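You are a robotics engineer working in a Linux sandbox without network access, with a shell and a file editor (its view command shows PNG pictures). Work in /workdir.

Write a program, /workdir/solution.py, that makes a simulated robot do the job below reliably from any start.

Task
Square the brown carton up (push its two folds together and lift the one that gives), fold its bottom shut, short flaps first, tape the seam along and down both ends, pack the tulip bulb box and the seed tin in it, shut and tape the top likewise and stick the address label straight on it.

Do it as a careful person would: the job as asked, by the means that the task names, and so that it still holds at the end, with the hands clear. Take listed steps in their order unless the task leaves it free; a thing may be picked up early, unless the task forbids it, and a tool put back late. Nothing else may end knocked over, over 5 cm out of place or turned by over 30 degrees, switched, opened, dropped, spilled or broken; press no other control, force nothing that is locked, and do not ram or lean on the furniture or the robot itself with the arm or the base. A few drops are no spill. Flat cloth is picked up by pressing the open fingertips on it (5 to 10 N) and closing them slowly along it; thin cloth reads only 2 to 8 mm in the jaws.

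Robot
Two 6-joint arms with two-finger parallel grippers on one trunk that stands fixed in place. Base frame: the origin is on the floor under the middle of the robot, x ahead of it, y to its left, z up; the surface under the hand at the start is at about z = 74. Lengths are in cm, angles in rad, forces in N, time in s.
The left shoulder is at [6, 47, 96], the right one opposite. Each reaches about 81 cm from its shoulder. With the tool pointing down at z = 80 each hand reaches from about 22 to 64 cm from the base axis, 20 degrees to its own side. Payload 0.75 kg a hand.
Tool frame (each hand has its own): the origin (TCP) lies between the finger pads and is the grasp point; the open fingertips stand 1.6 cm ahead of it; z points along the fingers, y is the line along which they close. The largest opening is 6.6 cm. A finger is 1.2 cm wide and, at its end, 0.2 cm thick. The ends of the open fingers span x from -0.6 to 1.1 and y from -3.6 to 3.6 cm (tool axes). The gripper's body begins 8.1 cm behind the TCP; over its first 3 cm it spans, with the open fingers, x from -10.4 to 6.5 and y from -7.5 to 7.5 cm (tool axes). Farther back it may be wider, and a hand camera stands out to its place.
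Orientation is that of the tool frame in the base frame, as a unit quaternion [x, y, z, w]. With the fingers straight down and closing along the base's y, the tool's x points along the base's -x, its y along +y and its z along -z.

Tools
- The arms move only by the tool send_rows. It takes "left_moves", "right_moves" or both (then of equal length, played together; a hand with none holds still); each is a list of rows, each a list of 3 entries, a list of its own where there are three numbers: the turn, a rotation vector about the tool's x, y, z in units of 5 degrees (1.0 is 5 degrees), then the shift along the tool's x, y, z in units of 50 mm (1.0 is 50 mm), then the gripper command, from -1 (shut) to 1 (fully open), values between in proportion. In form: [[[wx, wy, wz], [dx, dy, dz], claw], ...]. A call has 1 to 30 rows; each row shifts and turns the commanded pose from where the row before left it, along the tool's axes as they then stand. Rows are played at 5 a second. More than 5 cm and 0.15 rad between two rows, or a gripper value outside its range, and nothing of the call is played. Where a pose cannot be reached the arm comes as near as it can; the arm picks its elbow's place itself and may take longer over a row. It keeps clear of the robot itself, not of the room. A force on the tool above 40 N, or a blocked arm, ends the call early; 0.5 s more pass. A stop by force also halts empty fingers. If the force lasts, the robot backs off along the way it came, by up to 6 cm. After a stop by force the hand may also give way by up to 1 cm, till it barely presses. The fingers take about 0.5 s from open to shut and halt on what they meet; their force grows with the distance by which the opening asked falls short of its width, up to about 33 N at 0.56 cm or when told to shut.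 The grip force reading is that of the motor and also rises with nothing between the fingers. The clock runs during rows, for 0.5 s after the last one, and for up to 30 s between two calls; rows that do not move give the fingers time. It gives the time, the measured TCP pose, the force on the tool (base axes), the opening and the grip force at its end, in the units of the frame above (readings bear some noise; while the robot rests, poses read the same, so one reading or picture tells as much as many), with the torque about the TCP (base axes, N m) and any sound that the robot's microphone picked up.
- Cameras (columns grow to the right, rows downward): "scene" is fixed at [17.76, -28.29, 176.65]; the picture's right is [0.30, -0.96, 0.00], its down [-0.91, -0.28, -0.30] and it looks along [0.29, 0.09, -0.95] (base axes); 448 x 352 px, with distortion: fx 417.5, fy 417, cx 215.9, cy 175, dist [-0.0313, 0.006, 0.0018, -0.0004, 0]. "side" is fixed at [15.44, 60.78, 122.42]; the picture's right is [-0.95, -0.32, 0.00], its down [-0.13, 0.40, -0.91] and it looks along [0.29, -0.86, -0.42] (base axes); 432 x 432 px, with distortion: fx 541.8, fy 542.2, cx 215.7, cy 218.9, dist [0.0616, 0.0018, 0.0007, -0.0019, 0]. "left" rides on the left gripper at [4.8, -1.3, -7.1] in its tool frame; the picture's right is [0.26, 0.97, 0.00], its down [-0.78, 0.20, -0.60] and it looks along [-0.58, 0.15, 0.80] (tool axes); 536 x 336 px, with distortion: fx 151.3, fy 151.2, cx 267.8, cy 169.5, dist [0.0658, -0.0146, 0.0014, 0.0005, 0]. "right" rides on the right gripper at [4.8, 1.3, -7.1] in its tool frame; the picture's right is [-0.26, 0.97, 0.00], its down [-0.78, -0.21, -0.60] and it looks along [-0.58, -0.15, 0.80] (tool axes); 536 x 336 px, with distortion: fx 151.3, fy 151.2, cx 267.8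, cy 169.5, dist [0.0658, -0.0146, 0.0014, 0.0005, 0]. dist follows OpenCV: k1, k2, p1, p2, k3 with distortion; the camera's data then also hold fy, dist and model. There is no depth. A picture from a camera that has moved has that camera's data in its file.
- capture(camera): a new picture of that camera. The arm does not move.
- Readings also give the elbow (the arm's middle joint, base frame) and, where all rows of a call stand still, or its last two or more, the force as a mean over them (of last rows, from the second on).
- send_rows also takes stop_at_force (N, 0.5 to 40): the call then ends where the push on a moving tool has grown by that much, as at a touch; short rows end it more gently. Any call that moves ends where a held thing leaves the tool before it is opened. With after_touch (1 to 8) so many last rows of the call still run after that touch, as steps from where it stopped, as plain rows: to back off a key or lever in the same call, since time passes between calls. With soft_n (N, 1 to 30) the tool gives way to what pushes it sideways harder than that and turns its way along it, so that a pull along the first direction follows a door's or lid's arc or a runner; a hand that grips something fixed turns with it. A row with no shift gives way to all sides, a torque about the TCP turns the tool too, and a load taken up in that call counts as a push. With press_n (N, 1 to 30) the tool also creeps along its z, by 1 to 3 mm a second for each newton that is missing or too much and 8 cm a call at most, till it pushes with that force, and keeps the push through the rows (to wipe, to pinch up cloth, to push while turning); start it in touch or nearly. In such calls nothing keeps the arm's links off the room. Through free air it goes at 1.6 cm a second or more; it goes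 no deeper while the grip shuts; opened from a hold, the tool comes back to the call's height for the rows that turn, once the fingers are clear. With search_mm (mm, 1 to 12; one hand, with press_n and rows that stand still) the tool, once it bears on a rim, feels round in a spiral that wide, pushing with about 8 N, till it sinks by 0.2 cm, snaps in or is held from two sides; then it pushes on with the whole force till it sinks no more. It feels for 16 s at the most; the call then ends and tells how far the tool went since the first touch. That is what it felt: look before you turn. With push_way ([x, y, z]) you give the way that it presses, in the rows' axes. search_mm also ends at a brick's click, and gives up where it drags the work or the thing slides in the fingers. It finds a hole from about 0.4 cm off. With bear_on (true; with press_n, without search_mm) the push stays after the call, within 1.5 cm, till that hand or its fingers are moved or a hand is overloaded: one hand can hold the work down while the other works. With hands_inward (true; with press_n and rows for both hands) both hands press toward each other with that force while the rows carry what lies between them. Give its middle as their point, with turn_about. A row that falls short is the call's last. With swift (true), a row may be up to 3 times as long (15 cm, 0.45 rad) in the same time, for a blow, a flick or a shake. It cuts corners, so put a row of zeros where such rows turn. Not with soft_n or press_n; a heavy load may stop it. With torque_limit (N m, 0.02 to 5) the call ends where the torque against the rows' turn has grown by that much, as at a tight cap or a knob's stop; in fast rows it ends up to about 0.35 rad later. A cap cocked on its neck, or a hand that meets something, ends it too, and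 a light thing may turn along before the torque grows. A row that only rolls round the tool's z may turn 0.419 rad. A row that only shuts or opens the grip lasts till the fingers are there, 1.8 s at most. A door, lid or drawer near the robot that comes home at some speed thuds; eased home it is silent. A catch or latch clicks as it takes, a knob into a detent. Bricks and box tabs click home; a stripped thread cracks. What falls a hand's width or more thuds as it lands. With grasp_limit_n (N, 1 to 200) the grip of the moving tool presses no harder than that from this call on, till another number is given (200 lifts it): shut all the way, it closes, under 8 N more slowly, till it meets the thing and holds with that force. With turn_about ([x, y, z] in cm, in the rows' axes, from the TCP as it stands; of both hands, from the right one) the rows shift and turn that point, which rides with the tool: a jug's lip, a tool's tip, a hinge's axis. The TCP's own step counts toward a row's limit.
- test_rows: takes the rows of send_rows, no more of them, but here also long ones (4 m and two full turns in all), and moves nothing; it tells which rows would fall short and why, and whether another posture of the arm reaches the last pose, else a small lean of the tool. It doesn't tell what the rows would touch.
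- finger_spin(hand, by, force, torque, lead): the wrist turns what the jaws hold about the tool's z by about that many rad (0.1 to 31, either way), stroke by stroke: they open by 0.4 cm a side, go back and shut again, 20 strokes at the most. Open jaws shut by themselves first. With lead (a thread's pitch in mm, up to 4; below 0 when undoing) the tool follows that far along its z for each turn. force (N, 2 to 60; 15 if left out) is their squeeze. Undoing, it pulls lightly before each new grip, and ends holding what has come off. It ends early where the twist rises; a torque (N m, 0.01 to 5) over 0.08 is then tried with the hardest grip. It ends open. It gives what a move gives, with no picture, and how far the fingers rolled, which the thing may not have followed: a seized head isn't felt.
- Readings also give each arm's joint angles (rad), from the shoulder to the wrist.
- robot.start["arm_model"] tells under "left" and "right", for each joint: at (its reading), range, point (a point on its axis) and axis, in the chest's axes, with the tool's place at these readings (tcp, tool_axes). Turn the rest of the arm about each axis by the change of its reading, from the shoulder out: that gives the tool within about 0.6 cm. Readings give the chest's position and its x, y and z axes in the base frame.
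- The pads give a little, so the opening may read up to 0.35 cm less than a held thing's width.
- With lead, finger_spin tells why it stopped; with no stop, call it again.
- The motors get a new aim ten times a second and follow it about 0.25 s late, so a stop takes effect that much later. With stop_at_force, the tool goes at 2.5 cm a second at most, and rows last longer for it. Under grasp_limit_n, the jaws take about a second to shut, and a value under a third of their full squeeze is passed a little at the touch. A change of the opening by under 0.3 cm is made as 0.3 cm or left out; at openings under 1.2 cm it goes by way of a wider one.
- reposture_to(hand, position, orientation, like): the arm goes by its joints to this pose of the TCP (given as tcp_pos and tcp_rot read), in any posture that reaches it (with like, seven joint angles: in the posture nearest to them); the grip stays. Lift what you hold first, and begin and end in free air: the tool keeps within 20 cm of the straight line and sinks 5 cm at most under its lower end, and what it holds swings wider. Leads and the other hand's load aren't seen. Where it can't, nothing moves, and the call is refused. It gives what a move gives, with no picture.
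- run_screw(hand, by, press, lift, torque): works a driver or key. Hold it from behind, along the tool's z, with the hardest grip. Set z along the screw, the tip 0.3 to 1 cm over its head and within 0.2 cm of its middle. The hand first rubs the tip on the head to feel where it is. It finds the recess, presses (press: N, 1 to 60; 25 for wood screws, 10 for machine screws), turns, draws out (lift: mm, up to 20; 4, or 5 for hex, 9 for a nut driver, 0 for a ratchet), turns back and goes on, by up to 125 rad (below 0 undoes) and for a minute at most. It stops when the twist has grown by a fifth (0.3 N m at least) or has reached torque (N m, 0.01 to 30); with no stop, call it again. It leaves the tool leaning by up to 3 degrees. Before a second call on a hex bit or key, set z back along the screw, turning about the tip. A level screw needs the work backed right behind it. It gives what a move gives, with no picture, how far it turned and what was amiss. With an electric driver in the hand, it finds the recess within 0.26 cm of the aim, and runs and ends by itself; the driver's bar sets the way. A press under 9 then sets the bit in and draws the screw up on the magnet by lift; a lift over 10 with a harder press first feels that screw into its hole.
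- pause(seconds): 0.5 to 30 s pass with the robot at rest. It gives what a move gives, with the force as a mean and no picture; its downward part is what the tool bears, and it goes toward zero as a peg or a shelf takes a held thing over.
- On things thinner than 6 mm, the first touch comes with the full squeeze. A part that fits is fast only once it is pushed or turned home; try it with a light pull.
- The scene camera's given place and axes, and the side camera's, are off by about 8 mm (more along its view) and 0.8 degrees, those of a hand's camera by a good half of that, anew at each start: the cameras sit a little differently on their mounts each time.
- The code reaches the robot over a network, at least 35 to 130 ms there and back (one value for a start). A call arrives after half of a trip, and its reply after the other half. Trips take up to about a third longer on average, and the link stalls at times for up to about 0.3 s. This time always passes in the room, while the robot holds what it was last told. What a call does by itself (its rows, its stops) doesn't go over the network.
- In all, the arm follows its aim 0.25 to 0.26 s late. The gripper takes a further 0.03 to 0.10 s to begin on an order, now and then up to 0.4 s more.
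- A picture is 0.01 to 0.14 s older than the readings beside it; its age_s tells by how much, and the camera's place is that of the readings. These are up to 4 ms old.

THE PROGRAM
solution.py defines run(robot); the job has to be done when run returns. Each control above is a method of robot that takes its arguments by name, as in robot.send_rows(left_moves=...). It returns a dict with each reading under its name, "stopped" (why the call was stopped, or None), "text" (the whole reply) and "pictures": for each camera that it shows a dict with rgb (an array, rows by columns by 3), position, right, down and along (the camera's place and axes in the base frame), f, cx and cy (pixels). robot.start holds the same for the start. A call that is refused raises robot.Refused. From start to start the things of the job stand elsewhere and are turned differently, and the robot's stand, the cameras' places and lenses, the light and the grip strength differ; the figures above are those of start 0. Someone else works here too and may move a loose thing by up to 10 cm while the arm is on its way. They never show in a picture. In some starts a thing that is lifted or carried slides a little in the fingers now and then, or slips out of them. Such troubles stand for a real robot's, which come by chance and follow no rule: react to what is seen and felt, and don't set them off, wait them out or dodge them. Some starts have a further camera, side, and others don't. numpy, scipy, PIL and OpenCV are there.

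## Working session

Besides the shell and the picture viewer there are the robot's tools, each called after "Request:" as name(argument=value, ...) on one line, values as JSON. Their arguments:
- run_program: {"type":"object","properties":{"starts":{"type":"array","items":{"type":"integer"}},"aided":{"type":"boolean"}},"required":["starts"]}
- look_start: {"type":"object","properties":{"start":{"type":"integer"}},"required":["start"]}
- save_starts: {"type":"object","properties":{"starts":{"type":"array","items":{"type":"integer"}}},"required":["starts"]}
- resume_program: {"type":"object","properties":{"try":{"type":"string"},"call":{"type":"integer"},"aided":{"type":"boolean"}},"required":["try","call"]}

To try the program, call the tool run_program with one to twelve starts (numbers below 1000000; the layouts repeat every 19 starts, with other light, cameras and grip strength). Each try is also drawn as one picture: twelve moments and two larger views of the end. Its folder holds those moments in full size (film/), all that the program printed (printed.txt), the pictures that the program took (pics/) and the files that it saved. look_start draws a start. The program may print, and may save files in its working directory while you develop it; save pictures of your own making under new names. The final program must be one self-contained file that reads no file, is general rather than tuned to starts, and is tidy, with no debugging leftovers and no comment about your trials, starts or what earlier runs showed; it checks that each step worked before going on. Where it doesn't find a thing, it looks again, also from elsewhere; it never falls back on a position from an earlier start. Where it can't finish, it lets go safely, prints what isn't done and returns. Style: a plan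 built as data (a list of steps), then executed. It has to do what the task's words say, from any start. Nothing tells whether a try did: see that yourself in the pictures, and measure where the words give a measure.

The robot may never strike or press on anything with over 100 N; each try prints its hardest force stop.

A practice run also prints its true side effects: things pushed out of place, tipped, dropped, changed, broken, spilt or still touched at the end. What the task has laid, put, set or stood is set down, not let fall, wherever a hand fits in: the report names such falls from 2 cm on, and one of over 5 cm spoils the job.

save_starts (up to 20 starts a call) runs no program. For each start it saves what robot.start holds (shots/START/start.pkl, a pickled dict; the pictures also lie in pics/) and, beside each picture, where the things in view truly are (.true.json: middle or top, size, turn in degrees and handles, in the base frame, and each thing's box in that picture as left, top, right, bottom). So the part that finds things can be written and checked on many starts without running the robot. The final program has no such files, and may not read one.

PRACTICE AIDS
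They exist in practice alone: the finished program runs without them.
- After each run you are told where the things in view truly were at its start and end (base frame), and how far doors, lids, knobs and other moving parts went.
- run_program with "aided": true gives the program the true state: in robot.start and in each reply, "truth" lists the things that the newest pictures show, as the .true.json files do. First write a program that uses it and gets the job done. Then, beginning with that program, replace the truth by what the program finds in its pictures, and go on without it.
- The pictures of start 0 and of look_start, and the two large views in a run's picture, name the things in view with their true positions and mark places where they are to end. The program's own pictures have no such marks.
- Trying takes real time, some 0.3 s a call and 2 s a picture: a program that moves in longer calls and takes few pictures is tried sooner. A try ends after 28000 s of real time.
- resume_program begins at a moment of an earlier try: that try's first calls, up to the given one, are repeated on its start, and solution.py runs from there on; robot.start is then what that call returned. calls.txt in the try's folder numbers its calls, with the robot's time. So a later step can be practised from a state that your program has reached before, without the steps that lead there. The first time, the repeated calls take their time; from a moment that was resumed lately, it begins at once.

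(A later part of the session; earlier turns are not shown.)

```bash
cd /workdir && cat src/20_rig.py src/55_square.py
```

```text
# ---------------------------------------------------------------- moving the arms

PARK = {"left": vec(-0.35, -0.85, 2.25, 0, 1.55, -0.35), "right": vec(-0.8, -0.75, 2.15, 0, 1.55, -0.8)}


def grip_for(width):
    return width / 3.3 - 1


class Arm:
    """One arm: what calibration found out about it, and what it was last told."""

    def __init__(self, hand, reading):
        self.hand = hand
        self.offset = np.zeros(6)  # true joint angles less their readings
        self.base = np.zeros(3)  # shift of the whole arm
        self.mount = np.zeros(6)  # shift and turn of its camera, in the camera's axes
        self.grip = 1.0
        self.push = np.zeros(3)  # force that the tool is to exert
        self.adrift = True  # in a posture that straight moves may not get out of
        self.bear()
        self.restart(reading)

    def bear(self, weight=0, centre=0 * Z, lever=0 * Z):
        """Note what the hand holds: its weight, and where that and the push act in the tool's frame."""
        self.weight, self.centre, self.lever = weight, centre, lever

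    def restart(self, reading):
        """Take up from where the arm has come to rest."""
        self.read(reading)
        self.goal, self.sent = self.q.copy(), forward(self.hand, self.q)
        self.drag, self.trim = np.zeros(6), np.zeros(6)
        self.unsure = True  # of the pose that the robot counts its rows from

    def read(self, reading):
        self.q = np.delete(reading[self.hand + "_joint angles"], 2) * JOINT_SIGN[self.hand]
        self.force, self.moment = vec(*reading[self.hand + "_ft_force"]), 100 * vec(*reading[self.hand + "_moment"])
        self.width, self.squeeze = reading[self.hand + "_gripper_width"], reading[self.hand + "_finger_force"]

    def true(self, q):
        return shifted(forward(self.hand, q + self.offset), self.base)

    @property
    def pose(self):
        return self.true(self.q)

    @property
    def target(self):
        return self.true(self.goal)

    @property
    def parked(self):
        return np.abs(self.goal - PARK[self.hand]).max() < 0.05

    def solve(self, pose, near):
        q = inverse(self.hand, shifted(pose, -self.base), near + self.offset)
        return None if q is None else q - self.offset

    def leeway(self, q, path):
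        """The least room to the joint limits along a path begun in posture q."""
        least = room(q)
        for a, b in zip(path, path[1:]):
            count = int(max(vec(*gap(a, b)) / (3, 0.1))) + 1
            for i in range(1, count + 1):
                before, q = q, self.solve(between(a, b, i / count), q)
                if q is None:
                    return -9.0
                least = min(least, room(q), 0.6 - np.abs(q - before).max())
        return least

    def posture(self, path):
        """The leeway and joint angles of the best posture to begin a path in."""
        options = [q - self.offset for q in postures(self.hand, shifted(path[0], -self.base))]
        rated = [(self.leeway(q, path), q) for q in options]
        return max(rated, key=lambda r: min(r[0], 0.15) - 0.01 * np.abs(r[1] - self.goal).sum(), default=(-9.0, None))

    def capped(self, push):
        """As much of a push as the soft arm can exert without counting as blocked."""
        lever, lag = jacobian(self.hand, self.goal)[:3], (self.target.p - self.pose.p) @ unit(push)
        return push * np.clip((4.6 - lag) / norm(lever @ (lever.T @ push / 100 / STIFFNESS)), 0, 1)

    def order(self, goal):
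        """The pose to command so that the joints get to goal, given friction and the push."""
        self.drag = np.clip(self.drag + (goal - self.goal) / FRICTION.clip(rad(0.2)), -1, 1)
        self.goal = goal
        p, R = forward(self.hand, goal)
        wrench = sum(np.r_[force, skew(R @ at) @ force] for force, at in ((self.push, self.lever), (self.weight * Z, self.centre)))
        give = jacobian(self.hand, goal).T @ wrench / 100 / STIFFNESS
        q = goal - SAG + FRICTION * self.drag + self.trim + give
        return forward(self.hand, np.clip(q, JOINT_LOW + 0.005, JOINT_HIGH - 0.005))

    def row(self, pose, grip):
        before = self.sent
        self.sent = pose = between(before, pose, 1 / max(1, *vec(*gap(before, pose)) / (4.95, 0.149)))
        spin, shift = rotvec(before.R.T @ pose.R), before.R.T @ (pose.p - before.p)
        return [(spin / rad(5)).tolist(), (shift / 5).tolist(), float(np.clip(grip, -1, 1))]


class Rig:
    """Moves both arms through true poses."""

    def __init__(self, robot):
        self.robot = robot
        self.arms = {hand: Arm(hand, robot.start) for hand in HANDS}
        self.left, self.right = self.arms.values()
        self.heard, self.moves = "", 0

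    def note(self, reading, hands):
        """Take in a reply. A stop makes the measured pose the commanded one, also for a resting hand."""
        self.moves += 1
        self.heard += " ".join(re.findall(r"heard: (.*)", reading["text"])) + " "
        resting = {hand: forward(hand, arm.q) for hand, arm in self.arms.items() if hand not in hands}
        for arm in self.arms.values():
            arm.read(reading)
        if reading["stopped"]:
            for hand in hands:
                self.arms[hand].restart(reading)
            for hand, pose in resting.items():
                self.arms[hand].sent, self.arms[hand].unsure = pose, True
                self.stay(hand)
            raise Stopped(reading["stopped"])

    def send(self, orders, **options):
        """Command equally long lists of (pose, grip); take up again after a row that fell a little short."""
        done, count, misses = 0, min(map(len, orders.values())), 0
        while done < count:
            batch = {hand: orders[hand][done:done + 30] for hand in orders}
            moves = {hand + "_moves": [self.arms[hand].row(*order) for order in batch[hand]] for hand in batch}
            reading = self.robot.send_rows(**moves, **options)
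            self.note(reading, batch)
            short = re.findall(r"(left|right) hand out of reach.*?row (\d+)", reading["text"])
            played = min([int(row) for _, row in short] + [30, count - done])
            for hand in batch if short else ():
                self.arms[hand].sent = batch[hand][played - 1][0]
            for hand, _ in short:
                self.arms[hand].sent, self.arms[hand].adrift = forward(hand, self.arms[hand].q), True
            done, misses = done + played, misses + bool(short)
            if misses > 4 or any(gap(self.arms[hand].sent, batch[hand][played - 1][0])[0] > 4 for hand, _ in short):
                for arm in map(self.arms.get, batch):
                    arm.goal = arm.q.copy()
                raise Stopped(f"the {short[0][0]} hand fell short")

    def play(self, tracks, hold=0, push=None, grip=None, **options):
        """Play equally long lists of joint angles, changing over to the given pushes and grips on the way."""
        arms = [self.arms[hand] for hand in tracks]
        orders, count = {arm.hand: [(arm.sent, arm.grip)] for arm in arms}, len(tracks[arms[0].hand])
        for i in range(count):
            for arm in arms:
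                arm.push = arm.push + ((push or {}).get(arm.hand, arm.push) - arm.push) / (count - i)
                arm.grip = arm.grip + ((grip or {}).get(arm.hand, arm.grip) - arm.grip) / (count - i)
            stride = max(np.abs(tracks[arm.hand][i] - arm.goal).max() for arm in arms)
            legs = [(orders[arm.hand][-1][0], arm.order(tracks[arm.hand][i])) for arm in arms]
            parts = int(max(stride / 0.25, *[max(vec(*gap(*leg)) / (4.9, 0.147)) for leg in legs])) + 1
            for arm, leg in zip(arms, legs):
                orders[arm.hand] += [(between(*leg, (k + 1) / parts), arm.grip) for k in range(parts)]
        self.send({hand: rows[1:] + rows[-1:] * hold for hand, rows in orders.items()}, **options)

    def move(self, step=3.0, swing=0.11, left=None, right=None, **options):
        """Go straight through a pose or list of poses, by step cm and swing rad a row at most."""
        paths = {hand: [self.arms[hand].target] + ([path] if isinstance(path, Pose) else list(path))
                 for hand, path in zip(HANDS, (left, right)) if path is not None}
        tracks = {hand: [self.arms[hand].goal] for hand in paths}
        for i in range(min(map(len, paths.values())) - 1):
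            count = int(max(max(vec(*gap(*path[i:i + 2])) / (step, swing)) for path in paths.values()) + 0.999)
            for hand, path in paths.items():
                for k in range(max(count, 1)):
                    q = self.arms[hand].solve(between(*path[i:i + 2], (k + 1) / max(count, 1)), tracks[hand][-1])
                    if room(q) < -0.16:
                        raise Trouble(f"the {hand} hand cannot reach {path[i + 1].p.round()}")
                    tracks[hand].append(q)
        self.play({hand: track[1:] for hand, track in tracks.items()}, **options)

    def swing(self, **goals):
        """Go by the joints to these angles."""
        tracks = {}
        for hand, q in goals.items():
            arm = self.arms[hand]
            arm.trim = np.zeros(6)
            if arm.adrift or q[4] * arm.goal[4] < 0:
                self.reposture(arm, q)
            else:
                tracks[hand] = (arm.goal, q)
        if tracks:
            count = 1
            for hand, (a, b) in tracks.items():
                way = [forward(hand, q) for q in np.linspace(a, b, 9)]
                need = [8 * max(vec(*gap(*leg)) / (4.4, 0.135)) for leg in zip(way, way[1:])]
                count = max(count, int(max(*need, np.abs(b - a).max() / 0.2)) + 1)
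            self.play({hand: np.linspace(a, b, count + 1)[1:] for hand, (a, b) in tracks.items()})

    def reposture(self, arm, q):
        arm.sent = arm.order(q)
        for _ in range(3):
            try:
                reading = self.robot.reposture_to(
                    hand=arm.hand, position=arm.sent.p.tolist(),
                    orientation=Rotation.from_matrix(arm.sent.R).as_quat().tolist(),
                    like=np.insert(q * JOINT_SIGN[arm.hand], 2, 0).tolist())
            except self.robot.Refused:
                continue
            arm.adrift = arm.unsure = False
            return self.note(reading, [arm.hand])
        arm.restart(self.robot.pause(seconds=0.5))
        raise Trouble(f"the {arm.hand} arm cannot change its posture")

    def fly(self, **paths):
        """Go by the joints to the first pose of each path, in a posture that can follow the rest."""
        goals = {}
        for hand, path in paths.items():
            path = [path] if isinstance(path, Pose) else list(path)
            leeway, goals[hand] = self.arms[hand].posture(path)
            if leeway < -0.16:
                raise Trouble(f"the {hand} hand cannot work at {path[0].p.round()}")
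        self.vault(**goals)

    def vault(self, **goals):
        """Go to these joint angles by way of a safe height."""
        for stage in ({hand: raised(hand, self.arms[hand].goal) for hand in goals},
                      {hand: raised(hand, q) for hand, q in goals.items()}, goals):
            self.swing(**{hand: q for hand, q in stage.items() if np.abs(q - self.arms[hand].goal).max() > 0.03})

    def park(self, *hands):
        self.vault(**{hand: PARK[hand] for hand in hands or HANDS})
        for hand in hands or HANDS:
            if self.arms[hand].unsure:
                self.reposture(self.arms[hand], PARK[hand])

    def touch(self, hand, goal, force=5):
        """Feel the way toward goal; tell whether the tool met something."""
        try:
            self.move(step=0.25, stop_at_force=force, **{hand: goal})
        except Stopped:
            return True
        return False

    def stay(self, *hands, rows=1, **options):
        self.play({hand: [self.arms[hand].goal] * rows for hand in hands}, **options)

    def press(self, rows=2, **pushes):
        self.stay(*pushes, rows=rows, push=pushes)

    def jaws(self, rows=3, limit=None, **grips):
        for hand, grip in grips.items():
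            self.arms[hand].grip = grip
        self.stay(*grips, rows=rows, **({} if limit is None else {"grasp_limit_n": limit}))

    def settle(self, *hands, within=0.15, tries=3):
        """In free air, take out what friction has left of the last move."""
        for _ in range(tries):
            off = [hand for hand in hands if gap(self.arms[hand].pose, self.arms[hand].target)[0] > within]
            if not off:
                return
            for arm in map(self.arms.get, off):
                error = arm.goal - arm.q
                way = np.where(np.abs(error) > rad(0.08), np.sign(error), 0)
                arm.drag = np.where(way != 0, way, arm.drag)
                arm.trim = np.clip(arm.trim + 0.8 * error * np.abs(way), -rad(1.5), rad(1.5))
            self.stay(*off, rows=2)


# ---------------------------------------------------------------- squaring the carton and standing it up
# The lying carton's frame has its origin on the table at the left fold, and s toward the right fold.

def on_flat(flat, z):
    return flat.tool(FLAT / 2, 0, z, 180, 90, 90)


def at_left_fold(flat, s, z, pitch=66):
    return flat.tool(s, 0, z, 0, pitch, -90)


def at_right_fold(flat, s, z, pitch=92):
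    return flat.tool(FLAT + s + 0.2 + 0.015 * (pitch - 80), 0, z, 180, pitch, 90)


def behind_left_fold(flat, s, z=0, angle=0):
    """The open left hand as a stop: on the table while the wall is a wedge, flatter once the wall is steep."""
    steep = np.interp(angle, (55, 85), (0, 1))
    return flat.tool(s, 0, z + 0.6 + 1.1 * steep, 0, 38 - 7 * steep)


def span_at(angle):
    """The right jaws open along with the fold, or it wedges between the fingertips."""
    return np.interp(angle, (55, 100, 125), (4.9, 6.2, 6.6))


def astride_fold(flat, angle, sink=0.6):
    """The open right hand, with one finger on the top wall and the other outside the raised right fold."""
    depth = np.interp(angle, (40, 65), (2.2, 1.5))
    pitch = deg(np.arccos(depth / span_at(angle)))
    back = span_at(angle) / 2 * sin(pitch) + depth / np.tan(rad(max(angle, pitch)))
    s, z = 2 * (LONG + WIDE * cos(angle)) + 0.15, CARD + 2 * WIDE * sin(angle)
    return flat.tool(s - back, 0, z - sink - depth / 2, 180, pitch, 90)


def slide_carton(job, goal):
    """Press on the flat carton and take it along, circling a little where it has to turn much."""
    rig, start = job.rig, job.flat
    ends = [place.moved(FLAT / 2) for place in (start, goal)]
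    laps = int(max(0, abs(wrap(goal.yaw - start.yaw)) / 2 - norm(ends[1].p - ends[0].p)) / 7 + 0.8)
    path = []
    for share in np.linspace(0, 1, 8 * laps + 2):
        middle, round_about = ends[0].toward(ends[1], share), 1.2 * (heading(360 * laps * share) - X)
        twist = 0.6 * wrap(middle.yaw - start.yaw)  # the fingertips slip round by some of their turn
        path.append(on_flat(Place(middle.p + round_about, middle.yaw + twist).moved(-FLAT / 2), 0.7))
    rig.right.grip = 1
    rig.fly(right=[on_flat(start, 12), *path])
    rig.move(right=on_flat(start, 2.5))
    rig.settle("right")
    rig.move(right=path[0], step=0.6)
    rig.press(right=np.clip(rig.right.force[2] - 26, -9, 0) * Z)
    rig.move(right=path, step=0.7, swing=0.04, hold=2)
    for _ in range(2):
        lag = (path[-1].p - rig.right.pose.p) * (1, 1, 0)
        rig.move(right=shifted(rig.right.target, lag), step=0.7, hold=1)
    rig.move(right=path[-1])
    rig.press(right=0 * Z)
    rig.move(right=shifted(path[-1], 11 * Z))
    rig.park()
    job.flat = goal


def crack_carton(job, force):
    """Push the two folds together, and lift the right one as it gives."""
    rig, flat = job.rig, job.flat

    def rising(angle, off=0):
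        return flat.tool(2 * (LONG + WIDE * cos(angle)) + 0.25 + off, 0, 2 * WIDE * sin(angle) - 0.6, 180, 87, 90)

    def squeeze(push):
        push = norm(rig.right.capped(flat.way(-push)))
        return {"left": rig.left.capped(flat.way(0.8 * push, 0, -5 - 0.22 * push)), "right": flat.way(-push)}

    def span():
        return norm(tip_of(rig.right.pose) - tip_of(rig.left.pose))

    def rise(angles, push):
        rig.move(left=[at_left_fold(flat, -0.3, left_z, np.interp(a, (35, 65), (66, 58))) for a in angles],
                 right=[rising(a) for a in angles], step=1, push=squeeze(push))
        job.trace("hands")

    job.angle = 22
    rig.left.grip = rig.right.grip = -1
    rig.fly(left=[at_left_fold(flat, *stage) for stage in ((-2, 10, 62), (-1, 0), (-1, 0, 58))],
            right=[at_right_fold(flat, 1, 12), at_right_fold(flat, 1, 0), rising(70)])
    rig.move(left=at_left_fold(flat, -1, 3), right=at_right_fold(flat, 1, 3))
    rig.settle(*HANDS)
    rig.move(left=at_left_fold(flat, -1, 1.2), right=at_right_fold(flat, 1, 1.2), step=0.4)
    rig.touch("left", at_left_fold(flat, -1, -1.5), 7)
    rig.press(left=-11 * Z)
    rig.touch("right", at_right_fold(flat, 1, -1.5), 7)
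    (s, _, left_z), (_, _, right_z) = flat.local(tip_of(rig.left.target)), flat.local(tip_of(rig.right.pose))
    flat = flat.moved(s + 0.3)
    rig.move(right=at_right_fold(flat, -0.3, right_z + 0.2, 89), step=0.3)
    for rows in (6, 2):
        rig.press(rows=rows, **squeeze(force))
    job.trace("hands")
    opened = span() - 0.9
    rig.move(right=at_right_fold(flat, -0.6, 2.1, 89), step=0.4)
    rig.move(right=at_right_fold(flat, -0.6, 2.1, 85), swing=0.02, hold=2, push=squeeze(force))
    rise(range(15, 36, 5), 12)
    if span() > opened:
        rig.press(rows=6, **squeeze(force))
        rise([35], 12)
    if span() < opened:
        rise(range(40, 71, 5), 6)
        back = [rising(55), rising(40), rising(35, 3)]
    else:
        back = [rising(20), rising(8), rising(8, 3)]
    rig.move(right=[*back, shifted(back[-1], 8 * Z)], step=1.5, push={"right": 0 * Z})
    rig.press(left=0 * Z)
    rig.move(left=[at_left_fold(flat, -1.8, 1, 58), at_left_fold(flat, -2.5, 10, 60)], step=1.5)
    rig.park()


def overbend_carton(job, shift):
    """Raise the walls, take the carton right by shift, and lean it well past square, so that it springs back to square."""
    rig, flat, first = job.rig, job.flat, min(job.angle, 95)
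    along, moved = flat.way(1), flat.moved(shift)
    near = shifted(astride_fold(flat, first, 0), 2.2 * along)
    outward = azimuth(flat.p - SHOULDER["left"])
    facing = outward + np.copysign(max(abs(flat.yaw - outward), 8), flat.yaw - outward)  # keeps the left wrist bent

    def stop(*stage, by=0):
        return behind_left_fold(Place(flat.at(by), facing), *stage)

    rig.left.grip, rig.right.grip = 1, grip_for(span_at(first))
    rig.fly(left=[stop(-3, 7, 90), stop(-2, 0, first), stop(0, 0, 100, by=shift)],
            right=[shifted(near, 8 * Z), near, astride_fold(flat, 100), astride_fold(moved, 135)])
    rig.move(left=stop(-1.8, 1.5, first), right=shifted(near, 1.5 * Z))
    rig.move(left=stop(-0.9, 1, first), right=near, step=0.5)
    rig.settle(*HANDS, within=0.2)
    if first < 55:
        rig.touch("left", stop(-0.9, -0.8, first), 7)
    low = np.clip(rig.left.target.p[2] - stop(0, 0, first).p[2], -0.4, 0.5)
    rig.move(left=stop(-0.6, low, first), right=astride_fold(flat, first + 1, 0), step=0.5,
             push={"left": -6 * (first < 55) * Z})
    job.trace("tube")
    for last, push, down in ((55, 4, 6), (100, 3, 0)):
        angles = np.arange(last, first, -5)[::-1]
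        if len(angles):
            rig.move(left=[stop(-0.4 - 0.005 * a, low * (a < 85), a) for a in angles],
                     right=[astride_fold(flat, a) for a in angles], step=1, grip={"right": grip_for(span_at(last))},
                     push={"left": 0.6 * push * along - down * Z, "right": -push * along})
            first = last
            job.trace("tube")
    if shift:
        rig.move(left=stop(-0.9, 0.3, 100, by=shift), right=astride_fold(moved, 100), step=1, push={"left": 2.5 * along})
    rig.move(right=astride_fold(moved, 100, 1), hold=1, push={"right": -4 * along - 7 * Z})
    rig.move(left=[stop(s, z, 100, by=shift) for s, z in ((-5, 2.5), (-8, 10), (-12, 19))], step=2, push={"left": 0 * Z})
    rig.move(right=[astride_fold(moved, a, 0.7) for a in (105, 110, 115, 120, 125)], step=1, grip={"right": 1})
    rig.touch("right", astride_fold(moved, 136), 9)
    rig.stay("right", rows=12)
    job.trace("tube")
    rig.move(right=[astride_fold(moved, a, 0.5) for a in range(125, 99, -5)], step=1, push={"right": 0 * Z})
    rig.move(right=shifted(rig.right.target, -8 * rig.right.target.R[:, 2]))
    rig.park()
    job.flat, job.angle = moved, 85


def to_near_flap(top, pitch, swivel):
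    """The way of the right hand onto the near flap of the lying carton's top wall."""
    def hand(depth, extra):
        R = aim(top.yaw + 90, pitch + extra, -90) @ turn(Y, swivel)
        return tip(top.at(0, -HIGH - 1.3) - depth * R[:, 2], R)

    return [shifted(hand(9, 10), 7 * Z), shifted(hand(8.5, 5), -1.3 * Z), shifted(hand(4, 2), -0.5 * Z), hand(0, 0)]


def top_wall(flat, angle):
    return flat.moved(LONG + 2 * WIDE * cos(angle), 0, CARD / 2 + 2 * WIDE * sin(angle))


def standing_up(top, goal, pitch, swivel):
    """The way of the pinched flap from the lying carton to the one that stands on its top flaps."""
    def hand(place, z, pitch):
        return tip(place.at(z=z), aim(place.yaw + 90, pitch, -90) @ turn(Y, swivel))

    start, end = top.moved(t=-HIGH - 1.3), goal.moved(t=WIDE, z=1.3)
    return [hand(start, 11, pitch), hand(start.toward(end, 0.4), 15, 42), hand(end.moved(t=-3), 10, 72),
            hand(end, 3.5, 87), hand(end, -0.3, 87), hand(end, 8, 80)]


def stand_carton(job, goal, pitch, swivel):
    """Pinch a bottom flap, let the carton hang from it, and set it down on its top flaps."""
    rig, top = job.rig, top_wall(job.flat, job.angle)
    approach, way = to_near_flap(top, pitch, swivel), standing_up(top, goal, pitch, swivel)
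    rig.right.grip = 1
    rig.fly(right=approach + way)
    rig.move(right=approach[1])
    rig.settle("right")
    rig.move(right=approach[2:], step=1.5)
    for limit in (15, 200):
        if rig.right.width > 0.8:
            rig.jaws(rows=6, limit=limit, right=-1)
    job.trace("hands")
    rig.move(right=way[:4], push={"right": 0.9 * Z})
    rig.settle("right")
    rig.move(right=way[4], step=0.7, hold=1, push={"right": 0 * Z})
    job.trace("hands")
    rig.jaws(right=0)
    rig.move(right=way[5])
    rig.park()
    job.box = goal
```

```bash
cd /workdir && cat mk.py e.py e2.py e3.py lg.sh t37.sh t25.py; wc -l dev.py src/dev.py 2>/dev/null; ls runs | tail -20
```

```text
# mk.py EXP [N... | RUN:CK] : build solution.py from src/*.py + dev.py + EXP; dry-run it
import sys,glob,base64,subprocess,os
s=''.join(open(f).read() for f in sorted(glob.glob('src/[0-8]*.py')))+open('dev.py').read(); a=sys.argv[2:]
if a and ':' in a[0]:
    r,c=a[0].split(':'); d=(glob.glob(f'runs/{r}') or glob.glob(f'runs/{int(r):03d}_*'))[0]
    s+=f"SAVED={base64.b64encode(open(f'{d}/ck_{c}.bin','rb').read())!r}\n"
    print(os.path.basename(d),[l for l in open(d+'/log.txt') if f'== {c} ' in l][-1:]); a=[str(int(d.split('start')[-1])%19)]
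open('solution.py','w').write(s+open(sys.argv[1]).read())
if a: subprocess.run(['python3','mock2.py',*a])
TRACE={'tube','box','gun','label','roller'}
def run(robot):
    go(robot)
TRACE=set()
def fold_far_flap(job):
    rig, box = job.rig, job.box
    rig.move(left=[at_far_flap(box, 0, off, back) for off, back in ((2.5, 12), (2.5, 3), (2, 0))], grip={"left": 1})
    rig.settle("left")
    rig.move(left=at_far_flap(box, 0)); trace_both(job,0)
    for angle in (10,20,32,45,57,70):
        rig.move(left=at_far_flap(box, angle), step=0.7, push={"left": -9*min(1,angle/20) * box.way(0, cos(angle), sin(angle))}); trace_both(job,angle)
        if angle in (20,45,70): [rig.robot.capture(camera=c) for c in ('left','right','side')]
    raise KeyError
def run(robot):
    go(robot,9,10)
TRACE=set()
def crease_short_flaps(job):
    rig, box = job.rig, job.box

    def hand(side, angle, off=0.5, up=0):
        inward, z = beside_flap(angle, np.interp(angle, (60, 96), (6.2, 4.6)), off)
        return box.tool(side * (LONG - inward), 0, z - 0.4 + up, 90 + 90 * side, 60)

    def go(*stages, push=0, **options):
        rig.move(left=[hand(-1, *stage) for stage in stages], right=[hand(1, *stage) for stage in stages],
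                 push={"left": box.way(push), "right": box.way(-push)}, **options)
        trace_both(job,stages[-1]); rig.robot.capture(camera='left'); rig.robot.capture(camera='right')

    rig.left.grip = rig.right.grip = 1
    rig.fly(**{name: [hand(side, 0, 3, 8), hand(side, 0, 2), hand(side, 96)] for name, side in zip(HANDS, (-1, 1))})
    trace_both(job,'fly')
    go((0, 2))
    rig.settle(*HANDS)
    go((0, 0.8), step=1.3)
    go((16,), push=3, step=1)
    go((32,), push=2.5, step=1)
    go((48,), push=2.5, step=1)
    raise KeyError('enough')
def run(robot):
    go(robot,8,9)
#!/bin/bash
# lg.sh RUNDIR first [last] : log of steps first..last
awk -v a="$2" -v b="${3:-99}" '/## [0-9]+ /{match($0,/## [0-9]+/); n=substr($0,RSTART+3,RLENGTH-3)+0} n>=a&&n<=b' runs/$1*/log.txt | sed 's/brown carton//; s/  */ /g; s/; the commanded pose.*//' | awk '$0!=p{print}{p=$0}' | cut -c1-${W:-190}
for d in runs/$1_*; do for st in 9 19; do W=400 ./lg.sh $(basename $d) $st $st | awk -v d=$(basename $d) -v st=$st '/^##/{if(o)print o; o=d" "st; n=0} /r tip/&&n==0{gsub(/[][]/," "); o=o" z "($5+$9-(st==9?91.75:84.4))" w "$NF} /leftW/&&n==0{n=1; for(i=1;i<=NF;i++) if($i~(st==9?"B=":"T=")||$i~/W=/)o=o" "$i} /Trouble/{o=o" JAM"} END{if(o)print o}'; done; done | sed 's/left/l/g; s/right/r/g; s/front/f/g; s/back/b/g; s/_start/ /'
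# t25.py RUNDIR step hand : tip, error and force per call in the box frame
import numpy as np,glob,cv2,sys,re
exec(open('src/10_geometry.py').read())
np.set_printoptions(suppress=True,precision=1,linewidth=200,formatter={'float':lambda x:f"{x:5.1f}"})
for d in sorted(glob.glob(f'runs/{sys.argv[1]}')):
    st=int(sys.argv[2]); D=np.load(d+'/data.npy'); log=open(d+'/log.txt').read().split(f'## {st} ')
    if len(log)<2: continue
    x,y,a=map(float,re.findall(r"see standing carton \((.*?)\)",log[0])[-1].split(',')); B=Place(vec(x,y,91.8 if st<14 else 84.7),a)
    D=D[(D[:,0]==st)&np.isin(D[:,2],[ 'lr'.index(c) for c in sys.argv[3]])]; print(d)
    if len(sys.argv)>4: D=eval('D['+sys.argv[4]+']')
    for r in D:
        h=HANDS[int(r[2])]; P,Q=forward(h,r[3:9]),forward(h,r[15:21])
        print(int(r[1]),h[0],B.local(tip_of(Q)),'err',(tip_of(P)-tip_of(Q))@B.R,'push',r[27:30]@B.R,'F',-r[21:24]@B.R)
 143 dev.py
 143 total
105_start37
105_start41
105_start44
105_start46
105_start49
107_start20
107_start32
107_start36
107_start37
107_start38
107_start39
107_start40
107_start42
107_start45
107_start48
107_start49
107_start50
108_start32
109_start45
mock
```

```bash
cd /workdir && cat dev.py; bash t37.sh 107
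```

```text
# ---------------- development harness (not part of the final program)
import warnings; warnings.simplefilter("ignore")
import os,pickle,base64,zlib,time,traceback,io
np.set_printoptions(suppress=True,precision=2,linewidth=200)
_print=print
MOCK=bool(os.environ.get('MOCK')); TRACE=set(); LOG=[]
def log(*a,end='\n'): LOG.append(' '.join(map(str,a))+end); MOCK and _print(*a,end=end)
def flush():
    if not MOCK: open('log.txt','w').write(''.join(LOG))
class Proxy:
    def __init__(s,robot,n=0): s.r=robot; s.n=n; s.start=robot.start; s.Refused=robot.Refused; s.truth={}; s.all={}; s.t=0; s.pics=0; s.note(robot.start)
    def note(s,r):
        if isinstance(r.get('truth'),list) and r['truth']: s.truth={t['name']:t for t in r['truth']}; s.all.update(s.truth)
        if 'left_tcp_pos' in r: s.last=r; s.t=r.get('t',0)
    def __getattr__(s,k):
        if k.startswith('__') or k=='r': raise AttributeError(k)
        def f(**kw):
            s.n+=1
            try: r=getattr(s.r,k)(**kw)
            except s.Refused as e: log('  REFUSED',s.n,k,kw.get('hand'),np.round(s.last[kw['hand']+'_joint angles'],2) if 'hand' in kw else '',np.round(kw.get('like',0),2),e); raise
            s.note(r); s.pics+=k=='capture'
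            ex=[l[:200] for l in r.get('text','').split('\n') if l.strip() and 'stops so far' not in l and not l.startswith(('t:','left_','right_','left joints','right joints','chest ','truth','picture'))] if k!='capture' else []
            if ex and not MOCK: log('  [',s.n,ex,']') if 'heard' not in ex[0] or len(ex)>1 else log(ex[0][7:].upper(),end=' ')
            return r
        return f
    def __getstate__(s): return {'n':s.n,'all':s.all,'last':{k:v for k,v in s.last.items() if k!='pictures'}}
Eyes.__getstate__=lambda s:{**s.__dict__,'latest':{}}
class _P(pickle.Pickler):
    def persistent_id(s,o):
        if isinstance(o,(type,type(log))) and globals().get(o.__name__) is o and o.__module__==__name__: return o.__name__
class _U(pickle.Unpickler):
    def persistent_load(s,n): return globals()[n]
def ck(job,name):
    if not MOCK: f=io.BytesIO(); _P(f).dump(job); open(f'ck_{name}.bin','wb').write(zlib.compress(f.getvalue()))
    log(f'== {name} call {job.rig.robot.n} t {job.rig.robot.t:.0f}'); flush()
def restore(robot):
    job=_U(io.BytesIO(zlib.decompress(base64.b64decode(SAVED)))).load(); old=job.rig.robot.__dict__
    if MOCK: robot.load(old['last'],old['all'],{h:a.sent for h,a in job.rig.arms.items()})
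    job.rig.robot=Proxy(robot,old['n']); job.rig.robot.all={**old['all'],**job.rig.robot.all}; job.rig.robot.last=old['last']; job.rig.heard=''; job.__dict__.setdefault('holding',False); job.places.setdefault('gun',job.gun); [a.__dict__.setdefault('unsure',False) for a in job.rig.arms.values()]; return job
def show(job,*hands,tag=''):
    for h in hands:
        a=job.rig.arms[h]; p,t=a.pose,a.target
        log(f' {tag}{h[0]} tip',tip_of(t).round(1),'err',(tip_of(p)-tip_of(t)).round(2),deg(rotvec(p.R@t.R.T)).round(1),'F',a.force.round(0),'w',a.width)
def tbox(T):
    T={k[13:]:v for k,v in T.items() if k.startswith('brown carton')}
    ax=lambda **S:unit(sum(s*vec(*T[n.replace('_',' ')]['axis']) for n,s in S.items() if n.replace('_',' ') in T))
    a=ax(left_wall=-1,right_wall=-1,back_wall=-1)
    e=ax(front_bottom_flap=-1,back_bottom_flap=1,front_top_flap=1,back_top_flap=-1)
    u=ax(left_bottom_flap=1,right_bottom_flap=-1,left_top_flap=-1,right_top_flap=1)
    c=np.mean([vec(*T[n]['centre'])+d for n,d in (('left wall',10.68*e),('right wall',-10.68*e),('back wall',-7.68*u),('',7.68*u)) if n in T],0)
    e=unit(e-a*(a@e)); return c,np.column_stack([e,a,np.cross(e,a)]),deg(np.arccos(e@u))
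def describe(T):
    s=' '.join(f"{n[13:].replace(' wall','W').replace(' bottom flap','B').replace(' top flap','T')}={t['now']:.0f}" for n,t in sorted(T.items()) if "now" in t and (abs(t["now"])>2.5 or "wall" in n) and n[13:] not in ("back wall","right wall"))
    try: c,R,th=tbox(T); s+=f" c={c.round(1)} yaw={wrap(azimuth(R[:,0])+90,180)-90:.0f} ez={R[2,0]:.2f} a={R[:,1].round(2)}"
    except Exception: pass
    return s
def state(job,*cams,tag=''):
    r=job.rig.robot; T={}
    for c in cams or ('scene',): r.truth={}; r.capture(camera=c); T.update(r.truth)
    r.truth=T; log('   ',tag,describe(T)); return T
def gun_pose(job,cam='right'):
    r=job.rig.robot
    if cam: r.capture(camera=cam)
    g=r.all['red tape gun']; P=job.rig.right.pose; h=vec(*g['handles'][0]); d=vec(*g['centre'])-h
    w=unit(np.cross(d,P.R[:,1])); u=turn(w,-deg(np.arctan2(1.8,9.35)))@unit(d); G=np.column_stack([u,np.cross(w,u),w]); return Pose(P.R.T@(h-P.p),P.R.T@G)
pl=lambda p:f"({p.p[0]:.1f},{p.p[1]:.1f},{p.yaw:.0f})"
def report(job,name,place,extras,match,picture):
    r=job.rig.robot; T=r.truth; s=f"   see {name} {pl(place) if place else ''} {np.round(extras,1) if len(extras) else ''} m={match:.2f} #{r.n}"
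    try:
        if name=='held': h=gun_pose(job,None); s+=f" true {deg(np.arctan2(h.R[0,0],h.R[2,0])):.1f} {(h.R.T@h.p).round(1)} roller err {(held_pose(*extras).p+held_pose(*extras).R@ROLLER-h.p-h.R@ROLLER).round(1)}"
        elif 'carton' in name:
            s+=' | '+describe(T); w=T['brown carton']
            if name[0]=='l': s+=f" front err {(place.at(LONG)-w['centre'])[:2].round(1)} {wrap(place.yaw-w['yaw'],90):.1f}"
            else: l=place.local(vec(*w['centre'])); s+=f" wall {l.round(1)} {wrap(place.yaw-w['yaw'],180):.1f}"
        else:
            t=T[{'label':'address label','tape gun':'red tape gun'}.get(name,name)]; c=t['handles'][0] if name=='tape gun' else t['centre']
            s+=f" err {(place.p-c)[:2].round(1)} {wrap(place.yaw-t['yaw'],90):.0f}"
    except Exception as e: pass
    log(s)
Job.report=report
def trace(job,k,*a):
    arm=job.rig.right; box=job.box; r=job.rig.robot
    if k=='step':
        if a[0]>FIRST: ck(job,str(a[0])); globals()['FIRST']=a[0]
        log('##',a[0],PLAN[a[0]].what)
        if MOCK: r.r.step=a[0]
        return
    if k=='places': log('   places',{n:pl(p) for n,p in job.places.items()},'from',pl(job.flat),'leaflet',[(pl(b.place),b.half.round()) for b in job.leaflet[:1]]); return
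    if k in('misfit','floor','az','pinch'): log('  ',k,*[np.round(x,1 if k!='misfit' else 0) for x in a]); return
    if MOCK: return
    if k=='hands': show(job,*HANDS); return
    aided=bool(r.all) and k in TRACE
    if k=='roller':
        f=lambda P:box.local(P.p+P.R@arm.lever).round(1); s=''
        if aided: h=gun_pose(job); P=arm.pose; G=box.R.T@P.R@h.R; s=f"true {box.local(P.p+P.R@(h.p+h.R@ROLLER)).round(1)} lean {deg(np.arctan2(G[0,0],-G[2,0])):.0f}"
        log('  ',f(arm.target),f(arm.pose),(box.R.T@arm.force).round(),arm.width,s,'Mz',round(-100*arm.pose.R[:,2]@r.last['right_moment']))
        if 'slide' in TRACE:
            L=job.rig.left; r.truth={}; r.capture(camera='scene'); T=r.truth; s=''
            try: c,R,th=tbox(T); s=f"box {box.local(c).round(1)} yaw {wrap(azimuth(R[:,0])-box.yaw,180):.0f} ez {R[2,0]:.2f} "+' '.join(f"{n[13]}{n.split()[-2][0].upper()}{t['now']:.0f}" for n,t in sorted(T.items()) if 'flap' in n and 'now' in t)
            except Exception: pass
            log('        L',box.local(tip_of(L.pose)).round(1),(box.R.T@L.force).round(),s)
            job.rolls=getattr(job,'rolls',0)+1
            if job.rolls==globals().get('ROLLS'): raise KeyError('enough')
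        return
    if k=='item': show(job,'left')
    if not aided: return
    if k in('box','tube'): show(job,*HANDS); state(job,'scene')
    if k=='label': r.capture(camera='scene'); l=r.all['address label']; log('   label',box.local(vec(*l['centre'])).round(1),round(wrap(l['yaw']+90-box.yaw)),l['tilt'],l['foot_top_z'])
    if k=='item': r.capture(camera='left'); t=r.all[a[0].name]; log('    item',t['centre'],t['yaw'],t['tilt'],box and box.local(vec(*t['centre'])).round(1))
    if k=='gun': r.capture(camera='right'); g=r.all['red tape gun']; log('  gun',g['handles'][0],g['yaw'],g['tilt'],g['foot_top_z']); show(job,'right')
Job.trace=trace

def go(robot,first=0,last=99,job=None):
    global print
    job=job or (restore(robot) if 'SAVED' in globals() else Job(Proxy(robot))); globals()['JOB']=job
    if MOCK: robot.job=job
    def print(*a): log(*a); MOCK or _print(*a)
    try:
        globals()['FIRST']=first
        n=carry_out(job,PLAN[:last],first)
        if n<len(PLAN[:last]): print('GAVE UP at',n)
        else: ck(job,str(n))
    except Exception as e:
        if MOCK: raise
        print('CRASH',repr(e)[:200]); log(traceback.format_exc())
    flush(); return job
DATA=[]
def _note(s,r,hands,o=Rig.note):
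    if not MOCK and not r['stopped']:
        for h in hands:
            a=s.arms[h]; q=np.delete(r[h+'_joint angles'],2)*JOINT_SIGN[h]; c=inverse(h,a.sent,q)
            if c is not None: DATA.append(np.r_[FIRST,s.robot.n,h=='right',q,c,a.goal,r[h+'_ft_force'],r[h+'_moment'],a.push,a.lever,a.weight*a.centre])
    return o(s,r,hands)
Rig.note=_note
_flush=flush
def flush():
    _flush()
    if not MOCK: np.save('data.npy',np.array(DATA))
def trace_both(job,tag):
    b=job.box; r=job.rig.robot; r.truth={}; r.capture(camera='scene'); T=r.truth; s=''
    try: c,R,th=tbox(T); s=f"box {b.local(c).round(1)} yaw {wrap(azimuth(R[:,0])-b.yaw,180):.0f} tilt {deg(b.R.T@R[:,1])[:2].round()} th {th:.0f} "+' '.join(f"{n[13]}{n.split()[-2][0].upper()}{t['now']:.0f}" for n,t in sorted(T.items()) if 'flap' in n and 'now' in t and abs(t['now'])>2)
    except Exception: pass
    log(tag,*[f"{b.local(tip_of(a.pose)).round(1)} F{(-b.R.T@a.force).round()}" for a in job.rig.arms.values()],job.rig.right.width,job.rig.right.squeeze,s)
107 20 9 z -2.27 w 5.19 lB=98 lW=88 rB=111 JAM
107 20 9 z -0.86 w 5.15 bB=3 lB=84 lW=89 rB=91 JAM
107 20 9 z -0.95 w 5.3 bB=19 lB=86 lW=88 rB=94
107 36 9 z -1.11 w 5.01 lB=88 lW=88 rB=87
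107 37 9 z -2.04 w 4.37 lB=89 lW=88 rB=89
107 37 19 z -2.34 w 4.28 lT=91 lW=88 rT=92
107 38 9 z -1.96 w 4.62 lB=94 lW=88 rB=88
107 38 19 z -1.74 w 4.6 lT=91 lW=88 rT=89
107 39 9 z -1.21 w 4.88 lB=88 lW=88 rB=85
107 39 19 z -1.97 w 4.54 lT=92 lW=89 rT=88
107 40 9 z -1.49 w 4.8 fB=-8 lB=87 lW=88 rB=86
107 40 19 z -1.69 w 4.68 lT=90 lW=88 rT=85
107 42 9 z -1.37 w 4.8 lB=88 lW=89 rB=87
107 42 19 z -1.17 w 4.84 lT=88 lW=89 rT=84
107 45 9 z 0.14 w 5.65 fB=-9 lB=80 lW=88 rB=82 JAM
107 48 9 z -2.18 w 4.32 lB=91 lW=88 rB=90
107 48 19 z -2.68 w 4.18 bT=-3 lT=95 lW=88 rT=89
107 49 9 z -2.66 w 4.21 lB=94 lW=88 rB=93
107 49 19 z -2.82 w 3.71 lT=97 lW=88 rT=82 JAM
107 49 19 z -2.33 w 4.25 fT=10 lT=97 lW=89 rT=84
107 50 9 JAM
```

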